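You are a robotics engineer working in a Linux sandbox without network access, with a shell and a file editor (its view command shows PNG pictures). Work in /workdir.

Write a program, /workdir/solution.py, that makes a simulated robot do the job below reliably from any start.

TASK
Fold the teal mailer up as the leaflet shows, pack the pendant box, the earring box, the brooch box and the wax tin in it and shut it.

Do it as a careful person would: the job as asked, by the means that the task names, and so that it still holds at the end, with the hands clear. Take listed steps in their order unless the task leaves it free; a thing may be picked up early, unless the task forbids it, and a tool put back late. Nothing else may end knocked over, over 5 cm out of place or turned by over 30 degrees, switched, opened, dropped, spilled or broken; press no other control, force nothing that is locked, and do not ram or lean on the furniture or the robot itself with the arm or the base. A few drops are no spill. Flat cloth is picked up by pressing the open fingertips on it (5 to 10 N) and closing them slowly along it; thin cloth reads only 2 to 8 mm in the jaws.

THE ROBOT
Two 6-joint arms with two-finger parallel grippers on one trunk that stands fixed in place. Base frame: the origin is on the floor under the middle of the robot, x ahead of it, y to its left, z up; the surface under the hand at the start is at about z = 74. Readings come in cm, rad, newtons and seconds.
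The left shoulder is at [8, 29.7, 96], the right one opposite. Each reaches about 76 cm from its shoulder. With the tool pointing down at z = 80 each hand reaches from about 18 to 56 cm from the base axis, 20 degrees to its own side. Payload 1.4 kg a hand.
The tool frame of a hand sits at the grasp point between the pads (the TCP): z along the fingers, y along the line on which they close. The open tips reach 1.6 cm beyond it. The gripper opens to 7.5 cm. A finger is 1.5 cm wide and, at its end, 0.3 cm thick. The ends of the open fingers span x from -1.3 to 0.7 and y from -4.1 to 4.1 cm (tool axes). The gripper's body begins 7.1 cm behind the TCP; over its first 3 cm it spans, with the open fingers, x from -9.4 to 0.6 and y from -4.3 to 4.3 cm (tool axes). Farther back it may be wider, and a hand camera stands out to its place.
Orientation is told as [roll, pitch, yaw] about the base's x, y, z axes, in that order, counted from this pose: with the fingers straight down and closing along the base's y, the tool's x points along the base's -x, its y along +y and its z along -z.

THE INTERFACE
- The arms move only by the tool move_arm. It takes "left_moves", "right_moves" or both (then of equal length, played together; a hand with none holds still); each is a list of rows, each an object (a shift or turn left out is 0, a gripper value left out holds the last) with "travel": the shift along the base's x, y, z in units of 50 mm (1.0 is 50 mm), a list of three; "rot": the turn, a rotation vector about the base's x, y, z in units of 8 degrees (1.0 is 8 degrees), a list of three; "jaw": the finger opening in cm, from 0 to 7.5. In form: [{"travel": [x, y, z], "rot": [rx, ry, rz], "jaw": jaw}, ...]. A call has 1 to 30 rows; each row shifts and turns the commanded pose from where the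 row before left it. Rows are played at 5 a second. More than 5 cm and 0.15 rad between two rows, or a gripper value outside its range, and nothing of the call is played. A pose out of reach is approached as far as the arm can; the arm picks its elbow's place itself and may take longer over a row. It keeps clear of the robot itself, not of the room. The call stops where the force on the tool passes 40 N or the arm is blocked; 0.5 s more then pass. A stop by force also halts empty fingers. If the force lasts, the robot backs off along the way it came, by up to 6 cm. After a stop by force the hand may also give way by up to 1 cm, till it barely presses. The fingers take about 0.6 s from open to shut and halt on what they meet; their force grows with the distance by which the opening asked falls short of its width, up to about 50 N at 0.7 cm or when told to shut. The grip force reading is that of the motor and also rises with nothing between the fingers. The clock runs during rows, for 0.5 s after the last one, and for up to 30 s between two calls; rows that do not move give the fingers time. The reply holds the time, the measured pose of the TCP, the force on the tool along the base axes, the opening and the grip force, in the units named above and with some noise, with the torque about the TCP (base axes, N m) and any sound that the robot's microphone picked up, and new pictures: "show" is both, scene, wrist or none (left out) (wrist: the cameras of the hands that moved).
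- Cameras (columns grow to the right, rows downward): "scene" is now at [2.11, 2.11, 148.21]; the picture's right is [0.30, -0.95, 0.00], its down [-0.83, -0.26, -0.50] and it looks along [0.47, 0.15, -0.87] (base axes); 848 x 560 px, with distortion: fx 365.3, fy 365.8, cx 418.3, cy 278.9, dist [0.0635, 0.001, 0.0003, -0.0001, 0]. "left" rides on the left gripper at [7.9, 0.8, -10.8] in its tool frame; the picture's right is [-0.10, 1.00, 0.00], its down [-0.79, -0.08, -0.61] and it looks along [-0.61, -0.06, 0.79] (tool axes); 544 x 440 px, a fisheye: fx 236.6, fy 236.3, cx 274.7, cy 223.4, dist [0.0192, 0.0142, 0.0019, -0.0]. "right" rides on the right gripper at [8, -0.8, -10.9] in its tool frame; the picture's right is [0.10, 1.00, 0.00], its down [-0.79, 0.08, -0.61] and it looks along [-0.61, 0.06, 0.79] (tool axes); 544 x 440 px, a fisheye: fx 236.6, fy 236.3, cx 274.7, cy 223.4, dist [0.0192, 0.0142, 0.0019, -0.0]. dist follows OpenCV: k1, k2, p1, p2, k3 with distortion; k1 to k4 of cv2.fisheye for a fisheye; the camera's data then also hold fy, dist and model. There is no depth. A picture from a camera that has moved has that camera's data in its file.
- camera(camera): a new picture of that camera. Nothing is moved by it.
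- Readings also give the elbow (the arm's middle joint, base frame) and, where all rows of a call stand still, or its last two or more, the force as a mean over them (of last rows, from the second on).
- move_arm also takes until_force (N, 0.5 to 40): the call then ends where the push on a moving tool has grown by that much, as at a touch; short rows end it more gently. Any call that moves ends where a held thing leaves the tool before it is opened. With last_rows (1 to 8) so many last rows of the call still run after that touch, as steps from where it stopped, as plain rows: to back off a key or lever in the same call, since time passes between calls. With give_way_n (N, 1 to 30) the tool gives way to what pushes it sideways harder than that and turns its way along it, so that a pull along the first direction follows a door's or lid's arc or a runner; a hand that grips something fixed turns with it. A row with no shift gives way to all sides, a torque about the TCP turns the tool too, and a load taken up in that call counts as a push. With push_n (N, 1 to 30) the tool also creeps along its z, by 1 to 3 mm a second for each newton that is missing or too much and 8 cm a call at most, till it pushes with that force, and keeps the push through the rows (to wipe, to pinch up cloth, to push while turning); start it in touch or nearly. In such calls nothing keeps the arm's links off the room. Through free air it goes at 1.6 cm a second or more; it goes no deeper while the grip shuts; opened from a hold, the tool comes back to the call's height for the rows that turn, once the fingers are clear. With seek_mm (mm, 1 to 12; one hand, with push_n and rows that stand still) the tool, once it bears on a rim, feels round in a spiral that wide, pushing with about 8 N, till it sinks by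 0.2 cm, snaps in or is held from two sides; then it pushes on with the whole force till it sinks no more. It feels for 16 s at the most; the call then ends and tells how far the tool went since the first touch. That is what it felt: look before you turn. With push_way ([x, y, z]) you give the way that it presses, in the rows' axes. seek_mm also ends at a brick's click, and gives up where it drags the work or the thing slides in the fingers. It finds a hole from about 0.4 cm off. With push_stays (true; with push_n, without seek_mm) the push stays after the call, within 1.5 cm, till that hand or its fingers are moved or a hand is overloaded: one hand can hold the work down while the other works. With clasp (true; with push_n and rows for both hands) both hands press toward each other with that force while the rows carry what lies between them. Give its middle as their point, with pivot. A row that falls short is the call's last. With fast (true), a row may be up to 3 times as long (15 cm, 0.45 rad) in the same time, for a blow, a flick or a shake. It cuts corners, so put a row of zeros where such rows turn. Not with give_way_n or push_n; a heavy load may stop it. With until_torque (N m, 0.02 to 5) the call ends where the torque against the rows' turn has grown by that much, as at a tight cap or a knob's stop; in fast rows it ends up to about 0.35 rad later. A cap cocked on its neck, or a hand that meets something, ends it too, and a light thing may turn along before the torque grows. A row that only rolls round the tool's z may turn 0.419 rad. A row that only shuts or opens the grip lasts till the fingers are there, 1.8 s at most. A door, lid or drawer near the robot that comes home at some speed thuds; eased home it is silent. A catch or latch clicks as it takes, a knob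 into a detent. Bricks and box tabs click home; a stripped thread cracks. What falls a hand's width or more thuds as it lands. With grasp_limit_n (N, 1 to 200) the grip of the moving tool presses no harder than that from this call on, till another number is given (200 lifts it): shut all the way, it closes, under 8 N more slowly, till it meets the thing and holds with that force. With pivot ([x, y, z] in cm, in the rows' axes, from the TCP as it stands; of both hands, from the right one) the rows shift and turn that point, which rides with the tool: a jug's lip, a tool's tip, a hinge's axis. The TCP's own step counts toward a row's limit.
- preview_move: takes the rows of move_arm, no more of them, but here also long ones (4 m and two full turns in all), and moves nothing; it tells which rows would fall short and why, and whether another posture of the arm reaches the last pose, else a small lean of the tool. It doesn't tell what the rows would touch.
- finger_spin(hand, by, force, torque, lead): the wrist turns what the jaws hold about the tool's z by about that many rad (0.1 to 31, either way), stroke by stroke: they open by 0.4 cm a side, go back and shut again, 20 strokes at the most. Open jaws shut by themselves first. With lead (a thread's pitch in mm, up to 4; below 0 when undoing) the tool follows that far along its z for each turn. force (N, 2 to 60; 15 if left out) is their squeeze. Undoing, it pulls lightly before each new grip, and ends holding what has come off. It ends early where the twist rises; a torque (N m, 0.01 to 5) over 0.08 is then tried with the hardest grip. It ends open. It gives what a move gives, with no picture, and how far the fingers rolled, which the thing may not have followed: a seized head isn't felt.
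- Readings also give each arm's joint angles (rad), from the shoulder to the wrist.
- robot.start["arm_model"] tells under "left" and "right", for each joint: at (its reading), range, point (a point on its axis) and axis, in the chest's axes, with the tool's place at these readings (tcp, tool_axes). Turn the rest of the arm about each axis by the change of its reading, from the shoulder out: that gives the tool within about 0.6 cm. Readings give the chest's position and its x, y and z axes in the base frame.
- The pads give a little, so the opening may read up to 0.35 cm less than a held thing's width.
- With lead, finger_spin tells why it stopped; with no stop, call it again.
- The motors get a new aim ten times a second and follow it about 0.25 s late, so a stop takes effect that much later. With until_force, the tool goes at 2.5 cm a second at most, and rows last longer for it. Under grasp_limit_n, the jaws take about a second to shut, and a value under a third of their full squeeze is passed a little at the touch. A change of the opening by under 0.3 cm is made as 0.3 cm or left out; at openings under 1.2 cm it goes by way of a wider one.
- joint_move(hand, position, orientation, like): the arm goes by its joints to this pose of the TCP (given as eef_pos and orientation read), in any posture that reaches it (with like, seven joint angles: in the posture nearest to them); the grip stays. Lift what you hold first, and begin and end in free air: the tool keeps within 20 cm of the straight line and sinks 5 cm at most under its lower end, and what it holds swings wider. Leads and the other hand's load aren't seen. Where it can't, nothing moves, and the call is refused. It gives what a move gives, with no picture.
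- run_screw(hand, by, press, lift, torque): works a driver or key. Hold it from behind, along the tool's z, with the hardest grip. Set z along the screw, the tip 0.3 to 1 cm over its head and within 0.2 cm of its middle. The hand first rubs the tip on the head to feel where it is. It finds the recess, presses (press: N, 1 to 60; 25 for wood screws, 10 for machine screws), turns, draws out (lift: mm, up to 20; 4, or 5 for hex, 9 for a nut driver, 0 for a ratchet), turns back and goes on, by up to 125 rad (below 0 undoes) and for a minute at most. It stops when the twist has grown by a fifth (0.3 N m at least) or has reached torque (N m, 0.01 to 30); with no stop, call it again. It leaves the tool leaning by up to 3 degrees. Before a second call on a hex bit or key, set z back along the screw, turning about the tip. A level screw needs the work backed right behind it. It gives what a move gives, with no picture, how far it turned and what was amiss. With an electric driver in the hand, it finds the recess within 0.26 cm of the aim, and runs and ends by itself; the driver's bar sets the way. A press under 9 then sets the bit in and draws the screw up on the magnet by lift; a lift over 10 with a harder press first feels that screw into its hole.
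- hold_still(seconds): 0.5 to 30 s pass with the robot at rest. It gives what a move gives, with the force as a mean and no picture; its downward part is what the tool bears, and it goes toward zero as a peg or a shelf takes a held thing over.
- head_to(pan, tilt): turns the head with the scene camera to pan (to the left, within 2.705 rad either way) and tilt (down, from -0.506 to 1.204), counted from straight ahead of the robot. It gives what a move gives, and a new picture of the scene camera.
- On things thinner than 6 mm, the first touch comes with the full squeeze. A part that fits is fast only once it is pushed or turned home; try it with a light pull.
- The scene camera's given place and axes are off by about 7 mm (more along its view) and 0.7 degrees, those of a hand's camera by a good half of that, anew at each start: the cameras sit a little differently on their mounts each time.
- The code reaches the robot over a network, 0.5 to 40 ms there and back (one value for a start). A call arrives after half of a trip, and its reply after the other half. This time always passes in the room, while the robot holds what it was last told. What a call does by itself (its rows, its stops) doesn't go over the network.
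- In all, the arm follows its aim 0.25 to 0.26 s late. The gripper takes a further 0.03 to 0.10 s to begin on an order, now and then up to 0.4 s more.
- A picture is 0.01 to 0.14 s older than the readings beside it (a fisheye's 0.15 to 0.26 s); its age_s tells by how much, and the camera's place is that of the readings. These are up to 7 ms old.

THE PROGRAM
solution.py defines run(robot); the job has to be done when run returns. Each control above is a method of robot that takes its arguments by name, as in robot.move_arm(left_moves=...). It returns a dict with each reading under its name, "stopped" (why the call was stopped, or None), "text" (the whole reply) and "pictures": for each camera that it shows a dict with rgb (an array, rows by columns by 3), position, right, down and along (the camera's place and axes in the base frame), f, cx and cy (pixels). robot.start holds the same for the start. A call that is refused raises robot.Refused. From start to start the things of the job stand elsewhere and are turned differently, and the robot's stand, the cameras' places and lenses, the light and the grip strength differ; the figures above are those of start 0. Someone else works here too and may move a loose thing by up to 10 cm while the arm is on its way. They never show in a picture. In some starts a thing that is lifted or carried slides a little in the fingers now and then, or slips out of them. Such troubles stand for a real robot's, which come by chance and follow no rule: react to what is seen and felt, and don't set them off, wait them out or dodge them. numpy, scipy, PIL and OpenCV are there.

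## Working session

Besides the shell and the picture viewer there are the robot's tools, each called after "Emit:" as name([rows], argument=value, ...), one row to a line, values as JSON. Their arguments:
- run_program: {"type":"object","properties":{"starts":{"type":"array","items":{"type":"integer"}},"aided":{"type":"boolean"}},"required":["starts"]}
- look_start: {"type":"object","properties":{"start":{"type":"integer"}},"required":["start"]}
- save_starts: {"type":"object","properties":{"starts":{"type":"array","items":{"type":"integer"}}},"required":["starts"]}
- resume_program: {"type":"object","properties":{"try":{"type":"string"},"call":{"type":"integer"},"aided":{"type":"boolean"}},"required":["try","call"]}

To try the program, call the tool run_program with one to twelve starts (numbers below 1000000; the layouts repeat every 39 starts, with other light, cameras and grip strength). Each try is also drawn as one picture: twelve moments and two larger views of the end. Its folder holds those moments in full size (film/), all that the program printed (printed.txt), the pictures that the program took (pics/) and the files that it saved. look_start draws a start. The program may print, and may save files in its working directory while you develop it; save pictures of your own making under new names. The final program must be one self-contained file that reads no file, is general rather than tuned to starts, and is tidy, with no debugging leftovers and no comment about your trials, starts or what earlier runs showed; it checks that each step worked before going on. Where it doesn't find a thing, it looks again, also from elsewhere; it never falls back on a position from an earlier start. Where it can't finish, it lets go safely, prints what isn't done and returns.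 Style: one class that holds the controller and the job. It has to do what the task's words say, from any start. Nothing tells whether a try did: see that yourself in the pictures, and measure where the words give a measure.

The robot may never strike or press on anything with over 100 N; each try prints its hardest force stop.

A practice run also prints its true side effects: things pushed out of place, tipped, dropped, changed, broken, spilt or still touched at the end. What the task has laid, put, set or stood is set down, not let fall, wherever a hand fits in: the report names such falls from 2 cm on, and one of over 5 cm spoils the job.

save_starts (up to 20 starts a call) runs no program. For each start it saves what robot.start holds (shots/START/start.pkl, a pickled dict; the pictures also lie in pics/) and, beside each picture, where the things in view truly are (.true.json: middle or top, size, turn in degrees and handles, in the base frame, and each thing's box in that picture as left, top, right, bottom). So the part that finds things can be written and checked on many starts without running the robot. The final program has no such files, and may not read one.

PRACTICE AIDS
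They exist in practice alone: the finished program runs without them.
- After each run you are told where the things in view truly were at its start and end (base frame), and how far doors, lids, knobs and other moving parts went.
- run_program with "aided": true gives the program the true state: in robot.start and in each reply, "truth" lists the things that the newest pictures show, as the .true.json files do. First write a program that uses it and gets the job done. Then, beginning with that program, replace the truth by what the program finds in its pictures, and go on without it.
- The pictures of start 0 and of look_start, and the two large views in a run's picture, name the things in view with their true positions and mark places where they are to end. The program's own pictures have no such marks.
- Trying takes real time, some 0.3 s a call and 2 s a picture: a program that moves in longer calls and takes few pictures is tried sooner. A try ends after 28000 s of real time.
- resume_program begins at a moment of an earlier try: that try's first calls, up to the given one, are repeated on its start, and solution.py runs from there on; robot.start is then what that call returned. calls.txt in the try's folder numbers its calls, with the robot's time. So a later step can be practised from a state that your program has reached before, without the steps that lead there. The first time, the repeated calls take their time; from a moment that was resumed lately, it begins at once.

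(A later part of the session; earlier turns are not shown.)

```bash
cd /workdir/dev; cat p3_cal.py p4_see.py
```

```text
    # ---- the cameras ----

    def eye(self, picture, flaws):
        """Where a picture was truly taken from, given the flaws of its camera and arm."""
        place, axes = picture['told']
        if picture['camera'] == 'scene':
            return place + axes @ flaws[:3], axes @ spin(np.radians(flaws[3:]))
        told_tcp, told_rot = picture['tool']
        tcp, rot = self.true_pose(picture['camera'], picture['joints'], flaws)
        return (tcp + rot @ (told_rot.T @ (place - told_tcp) + flaws[9:12]),
                rot @ spin(np.radians(flaws[12:])) @ told_rot.T @ axes)

    def snap(self, camera='scene'):
        """A new picture, with its viewpoint and with maps of how much each pixel looks like card and like wood."""
        picture = dict(self.robot.camera(camera=camera)['pictures'][camera], camera=camera)
        picture['told'] = (np.array(picture['position']),
                           upright(np.stack([picture['right'], picture['down'], picture['along']], 1)))
        if camera != 'scene':
            picture['joints'] = self.read_joints(camera)
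            picture['tool'] = self.forward(camera, picture['joints'])[:2]
        picture['eye'] = self.eye(picture, self.scene_flaws if camera == 'scene' else self.flaws[camera])
        return self.colour_maps(picture)

    @staticmethod
    def colour_maps(picture):
        sharp = picture['rgb'].astype(np.float32)
        r, g, b = cv2.split(cv2.GaussianBlur(sharp, (0, 0), 0.8))
        total = r + g + b + 25
        picture['teal'], picture['wood'] = ((g + b) / 2 - r) / total, (r - b) / total
        wood = picture['wood'] > 0.1
        ratio = np.median((g + b)[wood] / (r[wood] + 0.1)) if wood.any() else 1.3
        picture['card'] = sharp[..., 1] + sharp[..., 2] - ratio * sharp[..., 0]
        pixels = project(picture, grid(np.arange(36, 58, 0.5), np.arange(-38, 38, 0.5)))
        wood = np.vstack([sample(sharp, pixels)[sample(picture['wood'], pixels) > 0.08], [WOOD]])
        picture['balanced'] = sharp * (WOOD / np.median(wood, 0)).astype(np.float32)
        return picture

    @staticmethod
    def find_edges(picture, points, outward, reach, eye=None):
        """Looks for the step from card to table near each point. Gives its pixel, its normal and whether it is there."""
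        pixels = project(picture, points, eye)
        normals = project(picture, points + 0.05 * outward, eye) - pixels
        along = project(picture, points + 0.05 * np.cross([0, 0, 1], outward), eye) - pixels
        across = np.stack([along[:, 1], -along[:, 0]], 1) / np.linalg.norm(along, axis=1)[:, None]
        normals = across * np.sign((across * normals).sum(1))[:, None]
        offsets = np.arange(-reach - 4, reach + 4.01, 0.5)
        ray = pixels[:, None] + normals[:, None] * offsets[None, :, None]
        card, teal, wood = (sample(picture[key], ray) for key in ('card', 'teal', 'wood'))
        k = np.arange(8, len(offsets) - 8)
        level = (card[:, k - 5] + card[:, k - 6] + card[:, k - 7]) / 6
        step = ((teal[:, k - 5] > 0.13) & (teal[:, k - 8] > 0.13) & (teal[:, k + 5] < 0.1) & (wood[:, k + 8] > 0.06)
                & (card[:, k] >= level) & (card[:, k + 1] < level))
        found = np.where(step, offsets[k] + 0.5 * (card[:, k] - level) / np.maximum(card[:, k] - card[:, k + 1], 1e-6), 1e3)
        found = found[np.arange(len(points)), np.abs(found).argmin(1)]
        return pixels + normals * found[:, None], normals, found < 1e2

    def fit_flat(self, picture, place, free_eye=False, reaches=(12, 6, 3, 2)):
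        """Fits the flat mailer's outline, by its place or by the viewpoint. Gives the place and the edges seen."""
        flat, outward = EDGE_POINT[EDGE_CUT] + [0, 0, CARD], EDGE_NORMAL[EDGE_CUT]

        def pose(x):
            eye = (picture['eye'][0] + x[:3], spin(x[3:] / 20) @ picture['eye'][1]) if free_eye else picture['eye']
            return frame(place if free_eye else place + x * [1, 1, 3]), eye

        def misfit(x):
            (rot, origin), eye = pose(x)
            miss = ((project(picture, flat[seen] @ rot.T + origin, eye) - pixels[seen]) * normals[seen]).sum(1)
            return np.r_[miss, (x - guess) * 0.05 * reach]

        guess = np.zeros(6 if free_eye else 3)
        for reach in reaches:
            (rot, origin), eye = pose(guess)
            pixels, normals, seen = self.find_edges(picture, flat @ rot.T + origin, outward @ rot.T, reach, eye)
            fit = least_squares(misfit, guess, loss='cauchy', f_scale=max(0.4, reach / 4), max_nfev=15)
            guess = fit.x
        seen[seen] = np.abs(fit.fun[:-len(guess)]) < 1.2
        return place if free_eye else place + guess * [1, 1, 3], (flat[seen], pixels[seen], normals[seen])

    def find_flat(self, picture):
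        """The flat mailer's place, wherever it lies, or None."""
        grid = np.stack(np.meshgrid(np.arange(-15, 110, 0.5), np.arange(-70, 70, 0.5), [TABLE]), -1)[:, :, 0]
        pixels = project(picture, grid)
        view = (sample(picture['teal'], pixels) > 0.13) * 1.0 - (sample(picture['wood'], pixels) > 0.08)
        matches = []
        for turn in range(-180, 180, 5):
            shape = np.zeros((113, 113), np.uint8)
            for _, _, _, outline in PANELS.values():
                cv2.fillPoly(shape, [np.round(outline @ rz(turn)[:2, :2].T * 2 + 56).astype(np.int32)], 1)
            pattern = 2.0 * shape - cv2.dilate(shape, np.ones((7, 7), np.uint8))
            score = cv2.matchTemplate(view.astype(np.float32), pattern.astype(np.float32), cv2.TM_CCORR)
            _, best, _, (i, j) = cv2.minMaxLoc(score)
            matches.append((best / np.abs(pattern).sum(), *grid[j + 56, i + 56, :2], turn))
        score, *place = max(matches)
        place, edges = self.fit_flat(picture, np.array(place))
        return place if score > 0.5 and len(edges[0]) > 60 else None

    @staticmethod
    def find_fingertips(pictures):
        """The pixel where the shut fingers end: they are the one thing that is dark in every picture."""
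        light = cv2.GaussianBlur(np.max([p['rgb'].max(2) for p in pictures], 0).astype(np.float32), (0, 0), 0.6)
        tcp, rot = pictures[0]['tool']
        column, row = project(pictures[0], tcp + rot @ [0.7, 0, 1.6], pictures[0]['told']).astype(int)
        patch = cv2.resize(light[row - 30:row + 40, column - 30:column + 30], None, fx=4, fy=4)
        rows, columns = np.nonzero(patch < (np.percentile(patch, 3) + np.percentile(patch, 30)) / 2)
        end = rows < rows.min() + 12
        return np.array([column - 30 + (columns[end].mean() + 0.5) / 4 - 0.5, row - 30 + rows.min() / 4 - 0.5])

    def viewpoints(self, hand):
        """Poses in which the hand's camera has the mailer before it, with the hand turned in different ways."""
        rot, origin = frame(self.place)
        middle = origin + rot @ [4, 0, 0]
        poses = []
        for out, ahead, turn, height in ((0, 0, 20, 12), (0, 35, 0, 7), (45, 20, 0, 7), (35, 0, -40, 12),
                                         (40, 0, -90, 8), (10, 30, -80, 8), (-10, 10, -40, 7)):
            options = []
            for x in range(31, 50, 3):
                for y in range(-12, 28, 3):
                    tcp, axes = self.to_base(hand, [x, y, height], lean(out, ahead, turn), place=(0, 0, 0))[:2]
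                    camera, along = tcp + axes @ [8, 0, -11], axes @ [-0.45, 0, 0.89]
                    seen = camera + along * (camera[2] - TABLE) / max(-along[2], 0.4)
                    options.append((np.linalg.norm(seen - middle), tcp, axes))
            for _, tcp, axes in sorted(options, key=lambda option: option[0]):
                if self.inverse(hand, tcp, axes)[1] > 0.12:
                    poses.append((tcp, axes, 0, FREE))
                    break
        return poses

    def calibrate(self):
        """Finds the mailer, and from its outline in all cameras the flaws of the arms and cameras."""
        scene = self.snap()
        self.place = self.find_flat(scene)
        if self.place is None:
            return False
        views, tips = [], {}
        for hand in SIDE:
            pictures = []
            for pose in self.viewpoints(hand):
                self.travel(hand, pose, 7)
                self.wait(0.5)
                pictures.append(self.snap(hand))
            self.park(hand)
            tips[hand] = pictures[0], self.find_fingertips(pictures)
            views += [(p, self.fit_flat(p, self.place, True, (30, 20, 10, 5, 3, 2))[1]) for p in pictures]
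        again = self.find_flat(self.snap())
        views = [(p, edges) for p, edges in views if len(edges[0]) > 90]
        if again is None or np.abs(again - self.place).max() > 0.4 or any(
                sum(p['camera'] == hand for p, _ in views) < 4 for hand in SIDE):
            return False
        views.append((scene, self.fit_flat(scene, self.place, True)[1]))
        self.adjust(views, tips)
        return True

    def adjust(self, views, tips):
        arm_spread = [1.5, 1.5, 1.5, 2, 2, 4, 0.25, 0.25, 0.2, 0.5, 0.4, 0.6, 0.4, 0.4, 0.4]
        spread = np.r_[5, 5, 5, 0.7, 0.7, 1.2, 0.7, 0.7, 0.7, arm_spread, arm_spread]

        def split(x):
            x = x * spread
            return self.place + x[:3], {'scene': x[3:9], 'left': x[9:24], 'right': x[24:]}

        def misfit(x):
            place, flaws = split(x)
            rot, origin = frame(place)
            misses = [x]
            for picture, (points, pixels, normals) in views:
                eye = self.eye(picture, flaws[picture['camera']])
                weight = 2.0 if picture['camera'] == 'scene' else 0.25
                misses.append(weight * ((project(picture, points @ rot.T + origin, eye) - pixels) * normals).sum(1))
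            for hand, (picture, pixel) in tips.items():
                tcp, axes = self.true_pose(hand, picture['joints'], flaws[hand])
                misses.append(project(picture, tcp + axes @ [0.6, 0, 1.5], self.eye(picture, flaws[hand])) - pixel)
            return np.concatenate(misses)

        fit = least_squares(misfit, np.zeros(len(spread)), loss='soft_l1', f_scale=2, max_nfev=25)
        self.place, self.flaws = split(fit.x)
        self.scene_flaws = self.flaws.pop('scene')
        self.fit = fit


    # ---- looking ----

    def survey(self, picture):
        """Finds the table's near edge and its ends, and the foot of whatever stands behind the flat mailer."""
        xs, ys = np.arange(15, 100, 0.5), np.arange(-60, 60, 0.5)
        points = grid(xs, ys)
        redness, blueness, light = hues(sample(picture['balanced'], project(picture, points)), 0.5)
        wood = (blueness < -0.075) & (redness > 0) & (light > -1.2)
        rows = np.array([np.median(row[seen]) if seen.sum() > 30 else -9 for row, seen in zip(light, wood)])
        near = xs[(xs < 40) & (rows < np.median(rows[(xs > 38) & (xs < 52)]) - 0.25)].max(initial=xs[0])
        grey = np.percentile(blueness[(xs > near + 2) & (xs < 85)], 20, axis=0) > -0.11
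        self.table = (near, ys[grey & (ys < -32)].max(initial=ys[0]), ys[grey & (ys > 32)].min(initial=ys[-1]))
        card = cKDTree(card_points(self.angles, self.place)).query(points)[0]
        blocked = ~wood & (card > 1) & (xs > near + 5)[:, None]
        blocked = cv2.morphologyEx(blocked.astype(np.uint8), cv2.MORPH_OPEN, np.ones((21, 15), np.uint8))
        blocked[-1] = 1
        self.leaflet = points[blocked.argmax(0) - 2, np.arange(len(ys))][np.abs(ys) < 38][::2]

    def beyond(self, y):
        """The x up to which the table is free."""
        return np.interp(y, self.leaflet[:, 1], self.leaflet[:, 0])

    def find_thing(self, picture, name, near, within):
        """A thing's spot, at most that far from a place, or None."""
        height = THINGS[name][2]
        span = np.arange(-within - 7, within + 7, 0.4)
        points = grid(span + near[0], span + near[1], height)
        seen = np.dstack(hues(sample(picture['balanced'], project(picture, points)), 1.5))
        seen[..., :2] *= np.exp(0.6 * np.maximum(seen[..., 2:], -0.6))      # the cameras show bright colours paler
        like = np.exp(-0.5 * (((seen - HUES[name]) / [0.055, 0.04, 0.45])**2).sum(2))
        score = cv2.blur(like, (5, 5)) - 1.5 * cv2.blur(like, (33, 33))
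        x, y = points[..., 0], points[..., 1]
        far = self.beyond(y) if picture['camera'] == 'scene' or within < 10 else self.leaflet[:, 0].min() - 4
        score[(x < self.table[0]) | (x > far - 1) | (y < self.table[1]) | (y > self.table[2])] = 0
        score[np.hypot(x - near[0], y - near[1]) > within] = 0
        if score.max() < (0.3 if within > 10 else 0.12):
            return None
        x, y, _ = points.reshape(-1, 3)[score.argmax()]
        floor = CARD if self.inside([x, y]) else 0
        part = window(project(picture, grid([x - 3.6, x + 3.6], [y - 3.6, y + 3.6], 1)), picture, 2)
        seen = cv2.GaussianBlur(picture['balanced'][part], (0, 0), 0.6).reshape(-1, 3) @ [[1, 0, 0.2], [-1, -1, 0.2], [0, 1, 0.2]]
        teal = np.clip(picture['teal'][part] / 0.3, 0, 1)

        def misfit(spot, lid=1):
            top, foot = (project(picture, outline(name, spot, floor + z)) for z in (height, 0))
            whole = paint(part, [cv2.convexHull(np.vstack([top, foot]).astype(np.float32))[:, 0]])
            regions = np.stack([lid * paint(part, [top]), whole, (1 - whole) * teal, np.ones_like(whole)], -1).reshape(-1, 4)
            return (regions @ np.linalg.lstsq(regions, seen, rcond=None)[0] - seen).ravel()

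        steps = np.array([0.15, 0.15, 4])
        fits = [refine(lambda spot: misfit(spot, 0), np.array([x, y, turn]), steps, (3, 2, 1)) for turn in range(0, 180, 30)]
        return refine(misfit, min(fits, key=lambda fit: fit[1])[0], steps, (1, 1))[0]

    def inside(self, spot):
        """Whether a spot lies over the mailer's floor."""
        rot, origin = frame(self.place)
        return (np.abs(([*spot[:2], TABLE] - origin) @ rot)[:2] < [5, 8]).all()

    def evidence(self, picture):
        """The part of a picture round the mailer, how much of each pixel there is teal, and whether it can be trusted."""
        redness, blueness, light = hues(picture['balanced'], 0.6)
        teal = np.clip((0.06 - redness) / 0.34, 0, 1)
        teal = 2 * teal / (1 + teal)        # the card is half as bright as the table, and so shows less in a mixed pixel
        lines = cv2.morphologyEx(redness, cv2.MORPH_TOPHAT, np.ones((5, 5)))
        lines = np.clip((lines - 1.5 * np.median(np.r_[lines[teal > 0.9], 0])) / 0.25, 0, 0.7)
        teal = np.minimum(teal, 1 - lines)
        card, anchor = card_points(self.angles, self.place), project(picture, [self.leaflet[:, 0].min(), 0, TABLE + 5])
        if picture['camera'] not in self.backdrop:
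            whole = tuple(slice(0, size) for size in teal.shape)
            drawn = draw_card(picture, whole, *lay_out(self.angles, self.place))
            other = (cv2.blur(teal, (3, 3)) > 0.55) & (cv2.dilate(drawn, np.ones((17, 17))) < 0.1)
            self.backdrop[picture['camera']] = cv2.dilate(other.astype(np.uint8), np.ones((9, 9))), anchor
        other, was = self.backdrop[picture['camera']]
        strange = (redness > -0.17) & ((light < -0.75) | (redness > 0.2) | (blueness > 0.03))
        strange = cv2.dilate(cv2.morphologyEx(strange.astype(np.uint8), cv2.MORPH_OPEN, np.ones((6, 6))), np.ones((7, 7)))
        if self.boxed:
            rot, origin = frame(self.place)
            contents = project(picture, np.array(list(product((-4.5, 4.8), (-7, 7), (0, 2.3)))) @ rot.T + origin)
            cv2.fillConvexPoly(strange, cv2.convexHull(contents.astype(np.int32)), 1)
        part = window(project(picture, np.vstack([card, card_points({}, self.place)])), picture, 45)
        return part, teal[part], (strange + np.roll(other, np.round(anchor - was).astype(int), (1, 0)) == 0)[part]

    def fit_card(self, pictures):
        """Fits the mailer's place, the offsets of the hands' pictures and the creases' angles. Tells whether they match."""
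        views = [(picture, *self.evidence(picture)) for picture in pictures]
        loose = ('back', 'lid', 'tuck', 'left wing', 'right wing') if self.boxed else CREASES
        expected = np.r_[self.place, self.offsets, [self.angles[name] for name in loose]]
        spread = np.r_[9, 9, 30, np.full(4, 3), np.full(len(loose), 30)]
        steps = np.r_[0.12, 0.12, 0.4, np.full(4, 0.5), [0.7 if name in ('back', 'lid') else 2.5 for name in loose]]

        def angles(x):
            return self.angles | dict(zip(loose, np.maximum(x[7:], 0)))

        def misfit(x):
            panels = lay_out(angles(x), x[:3])
            misses = [(draw_card(picture, part, *panels, offset) - teal)[trusted]
                      for (picture, part, teal, trusted), offset in zip(views, (0, x[3:5], x[5:7]))]
            return np.concatenate(misses + [3 * np.tanh((x - expected) / spread)])

        def scan(x, k, values):
            return min((np.r_[x[:k], value, x[k + 1:]] for value in (x[k], *values)), key=lambda trial: (misfit(trial)**2).sum())

        x = expected
        for _ in range(3):
            before = x
            for size, k in product((60, 20), range(3)):
                x = scan(x, k, x[k] + size * steps[k] * np.array([-1, -0.5, 0.5, 1]))
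            x[:7] = refine(lambda head: misfit(np.r_[head, x[7:]]), x[:7], steps[:7], (8, 4, 2))[0]
            for k in range(7, len(x)):
                x = scan(x, k, range(0, 100, 6))
            x, cost = refine(misfit, x, steps, (3, 1.5, 1))
            if (np.abs(x - before) < 4 * steps).all():
                break
        self.misfit = cost / sum((teal * trusted).sum() for _, _, teal, trusted in views)
        self.place = x[:3]
        if self.misfit < 0.15:
            self.offsets, self.angles = x[3:7], angles(x)
        return self.misfit < 0.15

    def look(self):
        """Looks at the mailer and the things with all cameras. The hands are parked."""
        for _ in range(4):
            self.wait(0.5)
            pictures = [self.snap(camera) for camera in ('scene', *SIDE)]
            if self.fit_card(pictures):
                break
        else:
            raise Trouble('the mailer cannot be made out')
        if not self.packed:
            self.things = {}
            for picture in pictures:
                self.notice(picture)

    def notice(self, picture):
        """Looks for the things that are still missing: a hand's camera is trusted only for the table right before it."""
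        place, axes = picture['eye']
        middle = place + axes[:, 2] * (TABLE - place[2]) / min(axes[2, 2], -0.5)
        for name in THINGS.keys() - self.things.keys():
            if (spot := self.find_thing(picture, name, middle, 70 if picture['camera'] == 'scene' else 22)) is not None:
                self.things[name] = spot

    def search(self):
        """Looks for missing things from other places over the table."""
        for hand, (x, y, turn) in product(SIDE, ((28, 16, 0), (46, 28, -35), (36, 36, 50))):
            if len(self.things) < len(THINGS):
                self.travel(hand, self.to_base(hand, [x, y, 22], rz(turn) @ lean(0, 15), 7.5, place=(0, 0, 0)), 22)
                self.wait(0.5)
                self.notice(self.snap(hand))
                self.notice(self.snap())
                self.park(hand)
```

```bash
cd /workdir/dev; cat p5_move.py p6_fold.py
```

```text
    # ---- shifting the mailer ----

    def obstacles(self, but=None):
        """Points on the leaflet, on a wall at the table's ends and on the things that lie about."""
        points = [self.leaflet + [0, 0, z] for z in range(0, 21, 3)]
        points += [grid(np.arange(15, 80, 2), self.table[1:], z).reshape(-1, 3) for z in range(0, 31, 3)]
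        for name, spot in self.things.items():
            if name != but:
                corners = outline(name, spot, THINGS[name][2])
                points += [corners + (np.roll(corners, 1, 0) - corners) * k for k in (0, 0.25, 0.5, 0.75)]
        return np.vstack(points)

    def raised(self, place):
        """Points on the edges of the card that stand off the table."""
        card = card_points(self.angles, place)
        return card[card[:, 2] > TABLE + 0.6]

    def can_reach(self, hand, pose, obstacles, margin=1.2, bend=0.55):
        """Whether a hand gets into a pose, clear of obstacles and with its elbow still bent that far."""
        if (np.linalg.norm(pose[0] - 20 * pose[1][:, 2] - self.arm[hand]['point'][1]) > 58
                or grazes(pose, obstacles, margin) or grazes(pose, PLATE, margin + 0.6)):
            return False
        q, spare = self.inverse(hand, *pose[:2])
        return spare > 0.06 and q[2] > bend

    def is_doubted(self, spot, within):
        return any(np.hypot(*(doubted[:2] - spot[:2])) < within for doubted in self.doubted)

    def pushes(self, goal):
        """Pushes at the card's edges, the most useful first: the fingertip's way, and where the mailer ends."""
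        def room(at, turn):
            x, y = ((card[::3, :2] - middle) @ rz(turn)[:2, :2].T + at).T
            return min(1.5, foot.query(np.c_[x, y])[0].min(), (np.minimum(self.beyond(y - 1), self.beyond(y + 1)) - x).min())

        card = card_points(self.angles, (0, 0, 0)) - [0, 0, TABLE]
        middle = card[:, :2].mean(0)
        radius = 0.9 * np.sqrt(((card[:, :2] - middle)**2).sum(1).mean())
        low = EDGE_CUT & (card[:, 2] < 0.5)
        rim, outward = card[low, :2], EDGE_NORMAL[low, :2]
        roomy = cKDTree(card[:, :2]).query(rim + 1.2 * outward)[0] > 1.1
        beside = [cKDTree(rim).query(rim + side * outward[:, ::-1] * [1, -1])[0] < 0.3 for side in (-1, 1)]
        foot = cKDTree(np.unique(self.obstacles()[:, :2], axis=0))
        start, target = (rz(place[2])[:2, :2] @ middle + place[:2] for place in (self.place, goal))
        first, options = room(start, self.place[2]), []
        for (point, normal), slant in product(zip(*(a[roomy & beside[0] & beside[1]][::3] for a in (rim, outward))), (-12, 0, 12)):
            force, arm = -rz(slant)[:2, :2] @ normal, point - middle
            rate = np.degrees(arm[0] * force[1] - arm[1] * force[0]) / radius**2
            at, turn, crowding = start, self.place[2], 0
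            way = [at + rz(turn)[:2, :2] @ (arm + k * normal) for k in (1.2, 0.3)]
            for _ in range(min(14, int(45 / (0.7 * abs(rate) + 1e-3)))):
                at, turn = at + 0.7 * rz(turn + 0.35 * rate)[:2, :2] @ force, turn + 0.7 * rate
                axes, free = rz(turn)[:2, :2], room(at, turn)
                way, crowding = way + [at + axes @ (arm + 0.3 * normal)], max(crowding, first - free)
                miss = np.hypot(np.linalg.norm(at - target), radius * np.radians(wrap(turn - goal[2])))
                if (min(way[0][0], way[-1][0]) > max(self.table[0] + 1, 21) and at[0] > min(self.table[0] + 8, start[0])
                        and not self.is_doubted(way[0], 0.6)):
                    options.append((miss + 4 * crowding - free, np.array(way), np.r_[at - axes @ middle, turn]))
        return [option[1:] for option in sorted(options, key=lambda option: option[0])]

    def pusher(self, way, end):
        """A hand and its poses for drawing a fingertip along a way on the table, or None.

        The fingers trail the wrist, since a fingertip that points ahead jams on the table.
        """
        obstacles, raised = self.obstacles(), (self.raised(self.place), self.raised(end))
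        heading = np.r_[way[-1] - way[1], 0] / np.linalg.norm(way[-1] - way[1])
        for hand in sorted(SIDE, key=lambda hand: -SIDE[hand] * way[:, 1].mean()):
            away = np.r_[way.mean(0) - self.arm[hand]['point'][0][:2], 0]
            bearing = np.degrees(np.arctan2(away[1], away[0]))
            for back, turn in product((0, 15, 28, 38), (0, 35, -35)):
                tilt = 12 * heading - back * away / np.linalg.norm(away)
                axes = spin(np.radians(np.cross([0, 0, 1], tilt))) @ rz(bearing + turn) @ DOWN
                poses = [(np.r_[point, TABLE - 0.05] - axes @ lowest(axes), axes, 0, FREE) for point in way]
                if (tilt @ heading > 6 and np.linalg.norm(tilt) < 42 and not any(grazes(poses[k], raised[k], 1.5) for k in (0, -1))
                        and all(self.can_reach(hand, poses[k], obstacles) for k in (0, -1))):
                    return hand, poses
        return None

    def shove(self):
        """Gives the mailer one push toward its place."""
        for way, end in self.pushes(self.goal())[:600]:
            if (found := self.pusher(way, end)):
                hand, poses = found
                self.doubted = self.doubted[-1:] + [way[0]]
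                self.travel(hand, (poses[0][0] + [0, 0, 1], *poses[0][1:]), 8)
                self.follow(hand, poses + [(poses[-2][0] + [0, 0, 1], *poses[-1][1:])], 0.7)
                self.place = end
                return
        raise Trouble('no hand reaches an edge to push at')

    def on_front(self, hand, jaw=0, tip=0, down=0):
        """The pose with the jaws on the standing front wall, with the mailer's other side tipped up by that angle."""
        wall, pivot = self.angles['front'], np.array([0, 20, 0])
        point, axes = np.array([-5.15 - 3.2 * cos(wall), 3.4, 0.15 + 3.2 * sin(wall)]), ry(wall - 90) @ lean(28, 0, -90)
        return self.to_base(hand, pivot + rx(-tip) @ (point - pivot), rx(-tip) @ axes, jaw, [0, 0, -down], [0.7, 0, 1.6])

    def hold_front(self, hand):
        self.travel(hand, self.on_front(hand, 3), 9)
        self.follow(hand, [self.on_front(hand)] * 6, grasp_limit_n=30)

    def drag(self):
        """Takes the mailer by its front wall and draws it onto the bench."""
        hand = 'left' if self.place[1] > 0 else 'right'
        self.hold_front(hand)
        self.place = BENCH.copy()
        self.follow(hand, [self.on_front(hand)], 0.6)

    def stage(self):
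        """The lid's angle at this stage, and how near to the robot the mailer may lie for its next fold."""
        back = self.angles['back']
        back, nearest = (0, 29) if back < 30 else (38, 34) if back < 62 else (75, 40.5)
        return back, max(nearest, min(self.table[0] + 8, 40.6))

    def clearance(self, points):
        return (self.beyond(points[:, 1]) - points[:, 0]).min()

    def lid_room(self, place):
        """For each hand, how far it stays from the leaflet when it gets behind the lid. 3 is plenty."""
        back = self.stage()[0]
        rot, origin = frame(place)
        sweep = np.array([[24 - back / 20 if back < 62 else 0, v, 0] for v in range(12, 31, 2)])
        return {hand: min(3, self.clearance(sweep * [1, side, 1] @ rot.T + origin)) for hand, side in SIDE.items()}

    def goal(self):
        """The place nearest to the bench where the mailer and a hand behind it keep clear of the leaflet."""
        back, nearest = self.stage()
        places = product(np.arange(nearest + 1.5, 42.1 if back else 41.1, 0.5), (-1, 0, 1), (-3, 0, 3))
        for place in sorted(places, key=lambda place: np.linalg.norm((place - BENCH) * [1, 1.5, 0.6])):
            if min(max(self.lid_room(place).values()), self.clearance(card_points({'back': back}, place))) > 2:
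                return np.array(place, float)
        return np.array([nearest + 1.2, 0, 0])

    def lies_well(self):
        x, y, turn = self.place
        nearest = self.stage()[1]
        farthest = BENCH[0] + 1.5 if max(self.lid_room(self.place).values()) > 0.8 else nearest + 1.8
        slack = 1.5 if self.angles['front'] > 60 else 2.4
        return nearest < x < farthest and abs(y) < slack and abs(wrap(turn)) < 2.6 * slack

    # ---- folding ----

    def prise(self, hand):
        """Bends a wing of the flat lid up, so that a finger fits under it.

        One fingertip stands on the lid and the other on the table beyond the wing. The jaws nip the
        wing's edge and go on closing, while the hand rocks over the standing finger.
        """
        def rock(angle, gap, reach, jaw, height=CARD - 0.05, down=0, inward=0):
            return self.to_base(hand, [16.3, 12.13 - reach, height], rx(angle) @ lean(0, 35), jaw,
                                [0, -inward, -down], [0.7, -gap / 2, 1.6])

        def standing(push):
            return rock(start, 6.8, 6.3, 6.8, down=push)

        start, wing, self.prised = -5.5, 4.5, hand
        self.travel(hand, rock(start, 6.8, 6.3, 6.8, 1.6), 4)
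        push = self.bear(hand, standing, 22)
        axis = rz(self.place[2])[:, 0] * SIDE[hand]
        while start < 1.5 and axis @ self.reading[f'{hand}_wrist_torque'] > 0.3:        # all the load is on the outer finger
            start, push = start + 1, push + 1.5 + (22 - self.reading[f'{hand}_force'][2]) / 2
            self.follow(hand, [standing(push)])
        start += (0, -1.5, 1)[self.round % 3]
        self.follow(hand, [rock(start, 6.1, 6.2, wing - 0.3, down=push + 1, inward=4)], 0.5, grasp_limit_n=7.5)
        gap, poses = max(wing + 0.5, self.reading[f'{hand}_finger_gap'] - 0.6), []
        for angle in np.linspace(start + 2.5, 24, 4):
            reach = wing + gap * cos(angle) - np.sqrt(wing**2 - (gap * sin(angle))**2)
            poses.append(rock(angle, gap, reach, None, down=push + 1, inward=4))
        self.follow(hand, poses, 0.45)
        self.wait(0.5)
        self.angles[f'{hand} wing'] = 14 if self.reading[f'{hand}_finger_gap'] > wing else 5
        self.follow(hand, [rock(24, gap, reach, gap + 1.2, 0.6), rock(12, gap, reach, gap + 1.2, 2.5)], grasp_limit_n=200)

    def sweep(self, hand, behind, angles, finger=TIP, step=1.2):
        """Pushes a panel round its crease; behind gives the hand's stop for each angle."""
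        self.stroke(hand, [behind(angle) for angle in angles], step, finger)

    def raise_back(self, hand, start, far, rest):
        """Gets behind the lid, under its raised wing at first, and folds the back wall over that far, to stay at rest."""
        def behind(angle, v=None):
            v = v or np.interp(angle, [0, 10, 25], [8.7, 8.4, 6.5])
            flat = lean(np.interp(angle, [0, 15, 60, 120, 160], [65, 78, 78, 68, 55]), np.interp(angle, [0, 60, 140], [22, 16, 5]))
            axes = flat @ rz(np.interp(angle, [0, 20, 140], [0, 12, 100]))
            return [5.15 + 11.5 * cos(angle) + 0.15 * sin(angle), v, 0.25 + 11.5 * sin(angle)], axes

        finger = np.array([0.6, 3.75, 1.6])
        if far < 90:
            self.hold_down(OTHER[hand], 0, 6, lean(35, 0, -90), 20)
        else:
            self.hold_down(OTHER[hand], -2, 11, lean(40, 10), 21)
        self.reach(hand, *behind(start, 13.2), 7.5, 4, finger)
        way = [angle for angle in (5, 10, 17, 25, 40, 55, 70, 80, 95, 110, 125, 140, 148) if start < angle < far]
        self.sweep(hand, behind, [start, *way, far], finger)
        self.wait(5)
        self.sweep(hand, behind, np.linspace(far, rest - 8, 6), finger, 1.5)
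        self.angles['back'] = rest
        self.stroke(hand, [behind(rest - 8, 15)], 2, finger)

    def raise_front(self, hand):
        """Gets under the front wall while the other hand tips the mailer back, and folds it far over, so that it stays upright."""
        def tipping(angle):
            angle = self.angles['back'] - angle
            return [5.15 + 14.5 * cos(angle) - 0.4 * sin(angle), 4.5, 0.15 + 14.5 * sin(angle)], lean(30, 15, -90)

        def pressed(angle, force=3.3):
            reach = np.interp(angle, [0, 40, 90], [4.7, 4.5, 4.2])
            along, across = np.array([-cos(angle), 0, sin(angle)]), np.array([sin(angle), 0, cos(angle)])
            late = np.interp(angle, [20, 120], [0, 1])
            return ([-5.15, 2.5, 0.15] + reach * along - 0.3 * across, lean(12 + 10 * late, 29 + 19 * late, -90 - 15 * late),
                    0, force * across * np.interp(angle, [8, 30, 135, 145], [0, 1, 1, 1.8]))

        other, under = OTHER[hand], ([-8.7, 2.5, 0.7], pressed(55)[1])
        self.reach(hand, [-12, 2.5, 1], pressed(0)[1], 0, 4)
        if self.angles['front'] < 25:
            self.reach(other, *tipping(-14), 0, 12)
            self.sweep(other, tipping, [-5, 4, 13, 22], step=0.6)
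            self.stroke(hand, [under], 0.7)
        self.hold_down(other, 0.9, 2.8, lean(43, 8, -90), 23)
        self.stroke(hand, [under], 0.7)
        self.sweep(hand, pressed, [45, 65, 80, 95, 110, 125, 135, 145], step=0.8)
        self.wait(5)
        self.sweep(hand, lambda angle: pressed(angle, 0), [130, 110, 90, 70], step=1.2)
        self.angles['front'] = 78
        self.stroke(hand, [(pressed(70)[0] + [-1, 0, 3], pressed(70)[1])], 2)

    def fold_ear(self, hand, wall):
        """Folds an ear far in, so that it stays inside the side wall. A low push spares the wall's own crease."""
        ear, sign = f'{hand} {wall} ear', 1 if wall == 'back' else -1
        rot, shift = fold(self.angles)[wall]

        def pressed(angle, force=1.1, reach=None):
            reach = reach or np.interp(angle, [0, 60], [4.0, 3.7])
            along, across = np.array([0, cos(angle), sin(angle)]), np.array([0, -sin(angle), cos(angle)])
            late = np.interp(angle, [30, 120], [0, 1])
            axes = lean(45, 27 - 10 * late, -108 - 12 * late) if wall == 'back' else lean(42, 0, -90 + 20 * late)
            low = np.interp(angle, [60, 135], [1.6, 1.0])
            return (rot @ ([sign * (5.15 + low), 8.5, 0.15] + reach * along - 0.3 * across) + shift, axes,
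                    0, force * rot @ across * np.interp(angle, [0, 20], [0, 1]))

        self.hold_down(OTHER[hand], -0.3, 3, lean(42, 4, -90), 20, 9)
        self.reach(hand, *pressed(-15, 0, 7.5)[:3], 7)
        self.sweep(hand, pressed, [-25, 0, 20, 40, 60, 80, 100, 120, 134], step=0.8)
        self.wait(5)
        self.sweep(hand, lambda angle: pressed(angle, 0), [120, 100, 65])
        self.angles[ear] = 80
        self.stroke(hand, [(pressed(65)[0] + [0, 4, 2], pressed(65)[1])], 2)

    def hold_ears(self, hand):
        """Pins the mailer by the two ears of one side. Gives the poses that draw them together, which stands their walls up."""
        def pressing(push, gap=5.0):
            return self.to_base(hand, [0, 9.2, 3.7 + 0.3 * gap], rz(-3) @ lean(45, 0, 90), gap, [0, 0, -push], [-1.3, 0, 0.5])

        tcp, *rest = pressing(0)
        self.travel(hand, (tcp + [0, 0, 1.2], *rest), 8)
        push = self.bear(hand, pressing, 18)
        return [pressing(push, gap) for gap in np.repeat([4.4, 3.8, 3.2, 2.7, 2.2], 2)]

    def stands(self, hand):
        """Whether a side wall stands, with its inner wall rolled in."""
        outer, top, inner = (self.angles[f'{hand} {name}'] for name in ('outer', 'top', 'inner'))
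        return outer > 78 and outer + top + inner > 240

    def hold_for_side(self, hand):
        """Holds the mailer with the other hand: by that hand's side wall if it stands, else on the floor."""
        if self.stands(OTHER[hand]):
            self.hold_side(OTHER[hand])
        else:
            self.hold_down(OTHER[hand], 0, 3.5, lean(40, 4, -90), 20, 9)

    def lift_side(self, hand):
        """Gets under a side wall while the other hand tips the mailer, and stands it up, so that it stays half raised."""
        def stop(v, z, out=40, force=0.0, ahead=30):
            return [-0.7, v, z], lean(out, ahead), 0, [0, -force, 0]

        other = OTHER[hand]
        self.hold_front(other)
        self.reach(hand, *stop(22, 0.9, ahead=15)[:3], 7)
        self.follow(other, [self.on_front(other, tip=5)], 0.4)
        self.stroke(hand, [stop(21, 0.7, ahead=15), stop(19.1, 0.7, ahead=15)], 0.8)
        self.follow(other, [self.on_front(other), self.on_front(other, down=6)], 0.4)
        self.stroke(hand, [stop(19.0, 1.8, 42, 0.2, 15), stop(18.3, 4.0, 44, 0.4, 20), stop(16.5, 6.5, 44, 0.5),
                           stop(14, 8.5, 42, 0.5), stop(11, 9.6, 40, 0.5), stop(8, 9.7, 35, 0.5)], 0.8)
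        self.wait(3)
        self.stroke(hand, [stop(12, 9.6), stop(16, 8.5), stop(18, 9.5)], 1.5)
        self.angles.update({f'{hand} outer': 45, f'{hand} inner': 8})

    def crease_side(self, hand):
        """Breaks the crease at the outer wall's top, which the narrow strip beside it would otherwise leave straight."""
        def clamped(outer, inner, jaw=0, spare=0.35, force=0):
            along = np.array([0, cos(outer), sin(outer)])
            point = [-1.5, 8.83, 0.15] + 5.31 * along + spare * np.array([0, cos(inner), sin(inner)])
            return point, lean(90 - inner, 28), jaw, -force * along

        finger, outer = np.array([0.7, 0, 1.6]), self.angles[f'{hand} outer']
        inner = outer + self.angles[f'{hand} top'] + self.angles[f'{hand} inner']
        self.hold_for_side(hand)
        self.reach(hand, *clamped(outer, inner, 4, 7.5)[:3], 11, finger)
        self.stroke(hand, [clamped(outer, (outer + inner) / 2, 4)], 1.0, finger)
        self.stroke(hand, [clamped(outer, outer + 3)] * 2, 1, finger, grasp_limit_n=30)
        for stage in ((36, 70), (25, 95), (14, 115)):
            self.stroke(hand, [clamped(*stage, force=1.5)], 0.5, finger)
        self.wait(5)
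        self.stroke(hand, [clamped(30, 115), clamped(45, 115), clamped(58, 112)], 0.5, finger)
        self.wait(2)
        self.stroke(hand, [clamped(45, 103), clamped(33, 95), clamped(33, 95, 2.5), clamped(33, 95, 2.5), clamped(33, 97, 2.5, 7.5)],
                    1.0, finger, grasp_limit_n=200)
        self.angles.update({f'{hand} outer': 36, f'{hand} top': 48, f'{hand} inner': 10})

    def roll_side(self, hand):
        """One finger stands the outer wall up and backs it, while the other rolls the inner wall in until its tab clicks."""
        def backed(outer, out, gap, force, reach=4.3, down=0, jaw=None):
            along, across = np.array([0, cos(outer), sin(outer)]), np.array([0, -sin(outer), cos(outer)])
            return self.to_base(hand, [-0.9, 8.83, 0.15] + reach * along - 0.15 * across, lean(out, 33),
                                gap if jaw is None else jaw, force * across - [0, 0, down], [0.7, gap / 2, 1.6])

        clicks = self.clicks
        self.pressed.discard(hand)
        draw = self.hold_side(OTHER[hand]) if self.stands(OTHER[hand]) else self.hold_ears(OTHER[hand])
        self.travel(hand, backed(14, 55, 7.5, 0, 7.5), 11)
        self.follow(hand, [backed(20, 55, 7.5, 0, 4.6)], 1)
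        self.follow(hand, [backed(outer, 55 + outer / 18, 7.5, np.interp(outer, [30, 87], [0, 1.4])) for outer in (30, 45, 60, 75, 87)], 0.6)
        self.angles[f'{hand} outer'] = 87
        self.follow(hand, [backed(87, 60, gap, 1.4) for gap in (7, 6.5, 6, 5.5)], 0.3)
        self.follow(hand, [backed(87, 45, 5.5, 1.2), backed(87, 33, 5.2, 1)], 0.3)
        self.angles.update({f'{hand} top': 60, f'{hand} inner': 15})
        if draw:
            self.follow(OTHER[hand], draw)
            self.angles.update(front=90, back=90)
        self.follow(hand, [backed(87, *stop) for stop in ((22, 4.9, 0.8, 4.2, 1), (12, 4.6, 0.6, 4.0, 2), (3, 4.5, 0.5, 3.0, 3), (3, 4.4, 0.5, 2.0, 3),
                                                         (3, 4.2, 0.5, 1.0, 3), (3, 3.9, 0.5, 0.5, 3))], 0.3)
        self.follow(hand, [backed(90, 1, gap, 0.8, 0.6, 0, 0) for gap in (3, 2.2, 1.5, 1, 1, 1, 1, 1)], 0.5, grasp_limit_n=25)
        self.angles.update({f'{hand} {name}': 90 for name in ('outer', 'top', 'inner', 'front ear', 'back ear')})
        self.seat_tab(hand, clicks)

    def astride(self, hand, height, jaw, down=0, ahead=33, u=-0.9):
        """The pose with the jaws on both faces of a side wall."""
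        return self.to_base(hand, [u, 8.5, height], lean(0, ahead), jaw, [0, 0, -down], [0.7, 0, 1.6])

    def seat_tab(self, hand, clicks):
        """The tab still rides on the floor: grips the wall and draws it down into its slot, lower down if need be."""
        self.follow(hand, [self.astride(hand, 1, 1.4)] * 3, grasp_limit_n=200)
        for height, grip in ((4.2, 13), (3.2, 15), (2.2, 15)):
            self.follow(hand, [self.astride(hand, height, 1.4)] * 2, 0.6, grasp_limit_n=200)
            self.follow(hand, [self.astride(hand, height, 0)] * 6, grasp_limit_n=grip)
            if height > 4:
                self.let_go(OTHER[hand], 3)
                self.park(OTHER[hand])
            for down in (7, 10, 13, 16, 19):
                self.follow(hand, [self.astride(hand, height - down / 40, 0, down)] * 2)
                if self.clicks > clicks:
                    return
            self.follow(hand, [self.astride(hand, height - 0.4, 0)] + [self.astride(hand, height - 0.4, 1.4)] * 3, grasp_limit_n=200)
        self.let_go(hand, 7.5)

    def press_ridge(self, hand, u=-1.6, out=35):
        """Presses a side wall's tab right home, or pins the mailer, with the fingers' slanted edges across that wall's ridge."""
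        def pressing(push):
            return self.to_base(hand, [u, 8.3, 5.7], rz(-5) @ lean(out, 0, 90), 3, [0, 0, -push], [-1.3, 0, 0.5])

        tcp, *rest = pressing(0)
        self.travel(hand, (tcp + [0, 0, 1.2], *rest), 8)
        self.bear(hand, pressing, 20)
        self.pressed.add(hand)

    def hold_side(self, hand):
        """Holds the mailer by a finished side wall."""
        self.travel(hand, self.astride(hand, 3.1, 3.5, 0, 45, -1.7), 8)
        self.follow(hand, [self.astride(hand, 3.1, 0, down, 45, -1.7) for down in (0, 0, 0, 0, 0, 0, 6)], grasp_limit_n=30)
```

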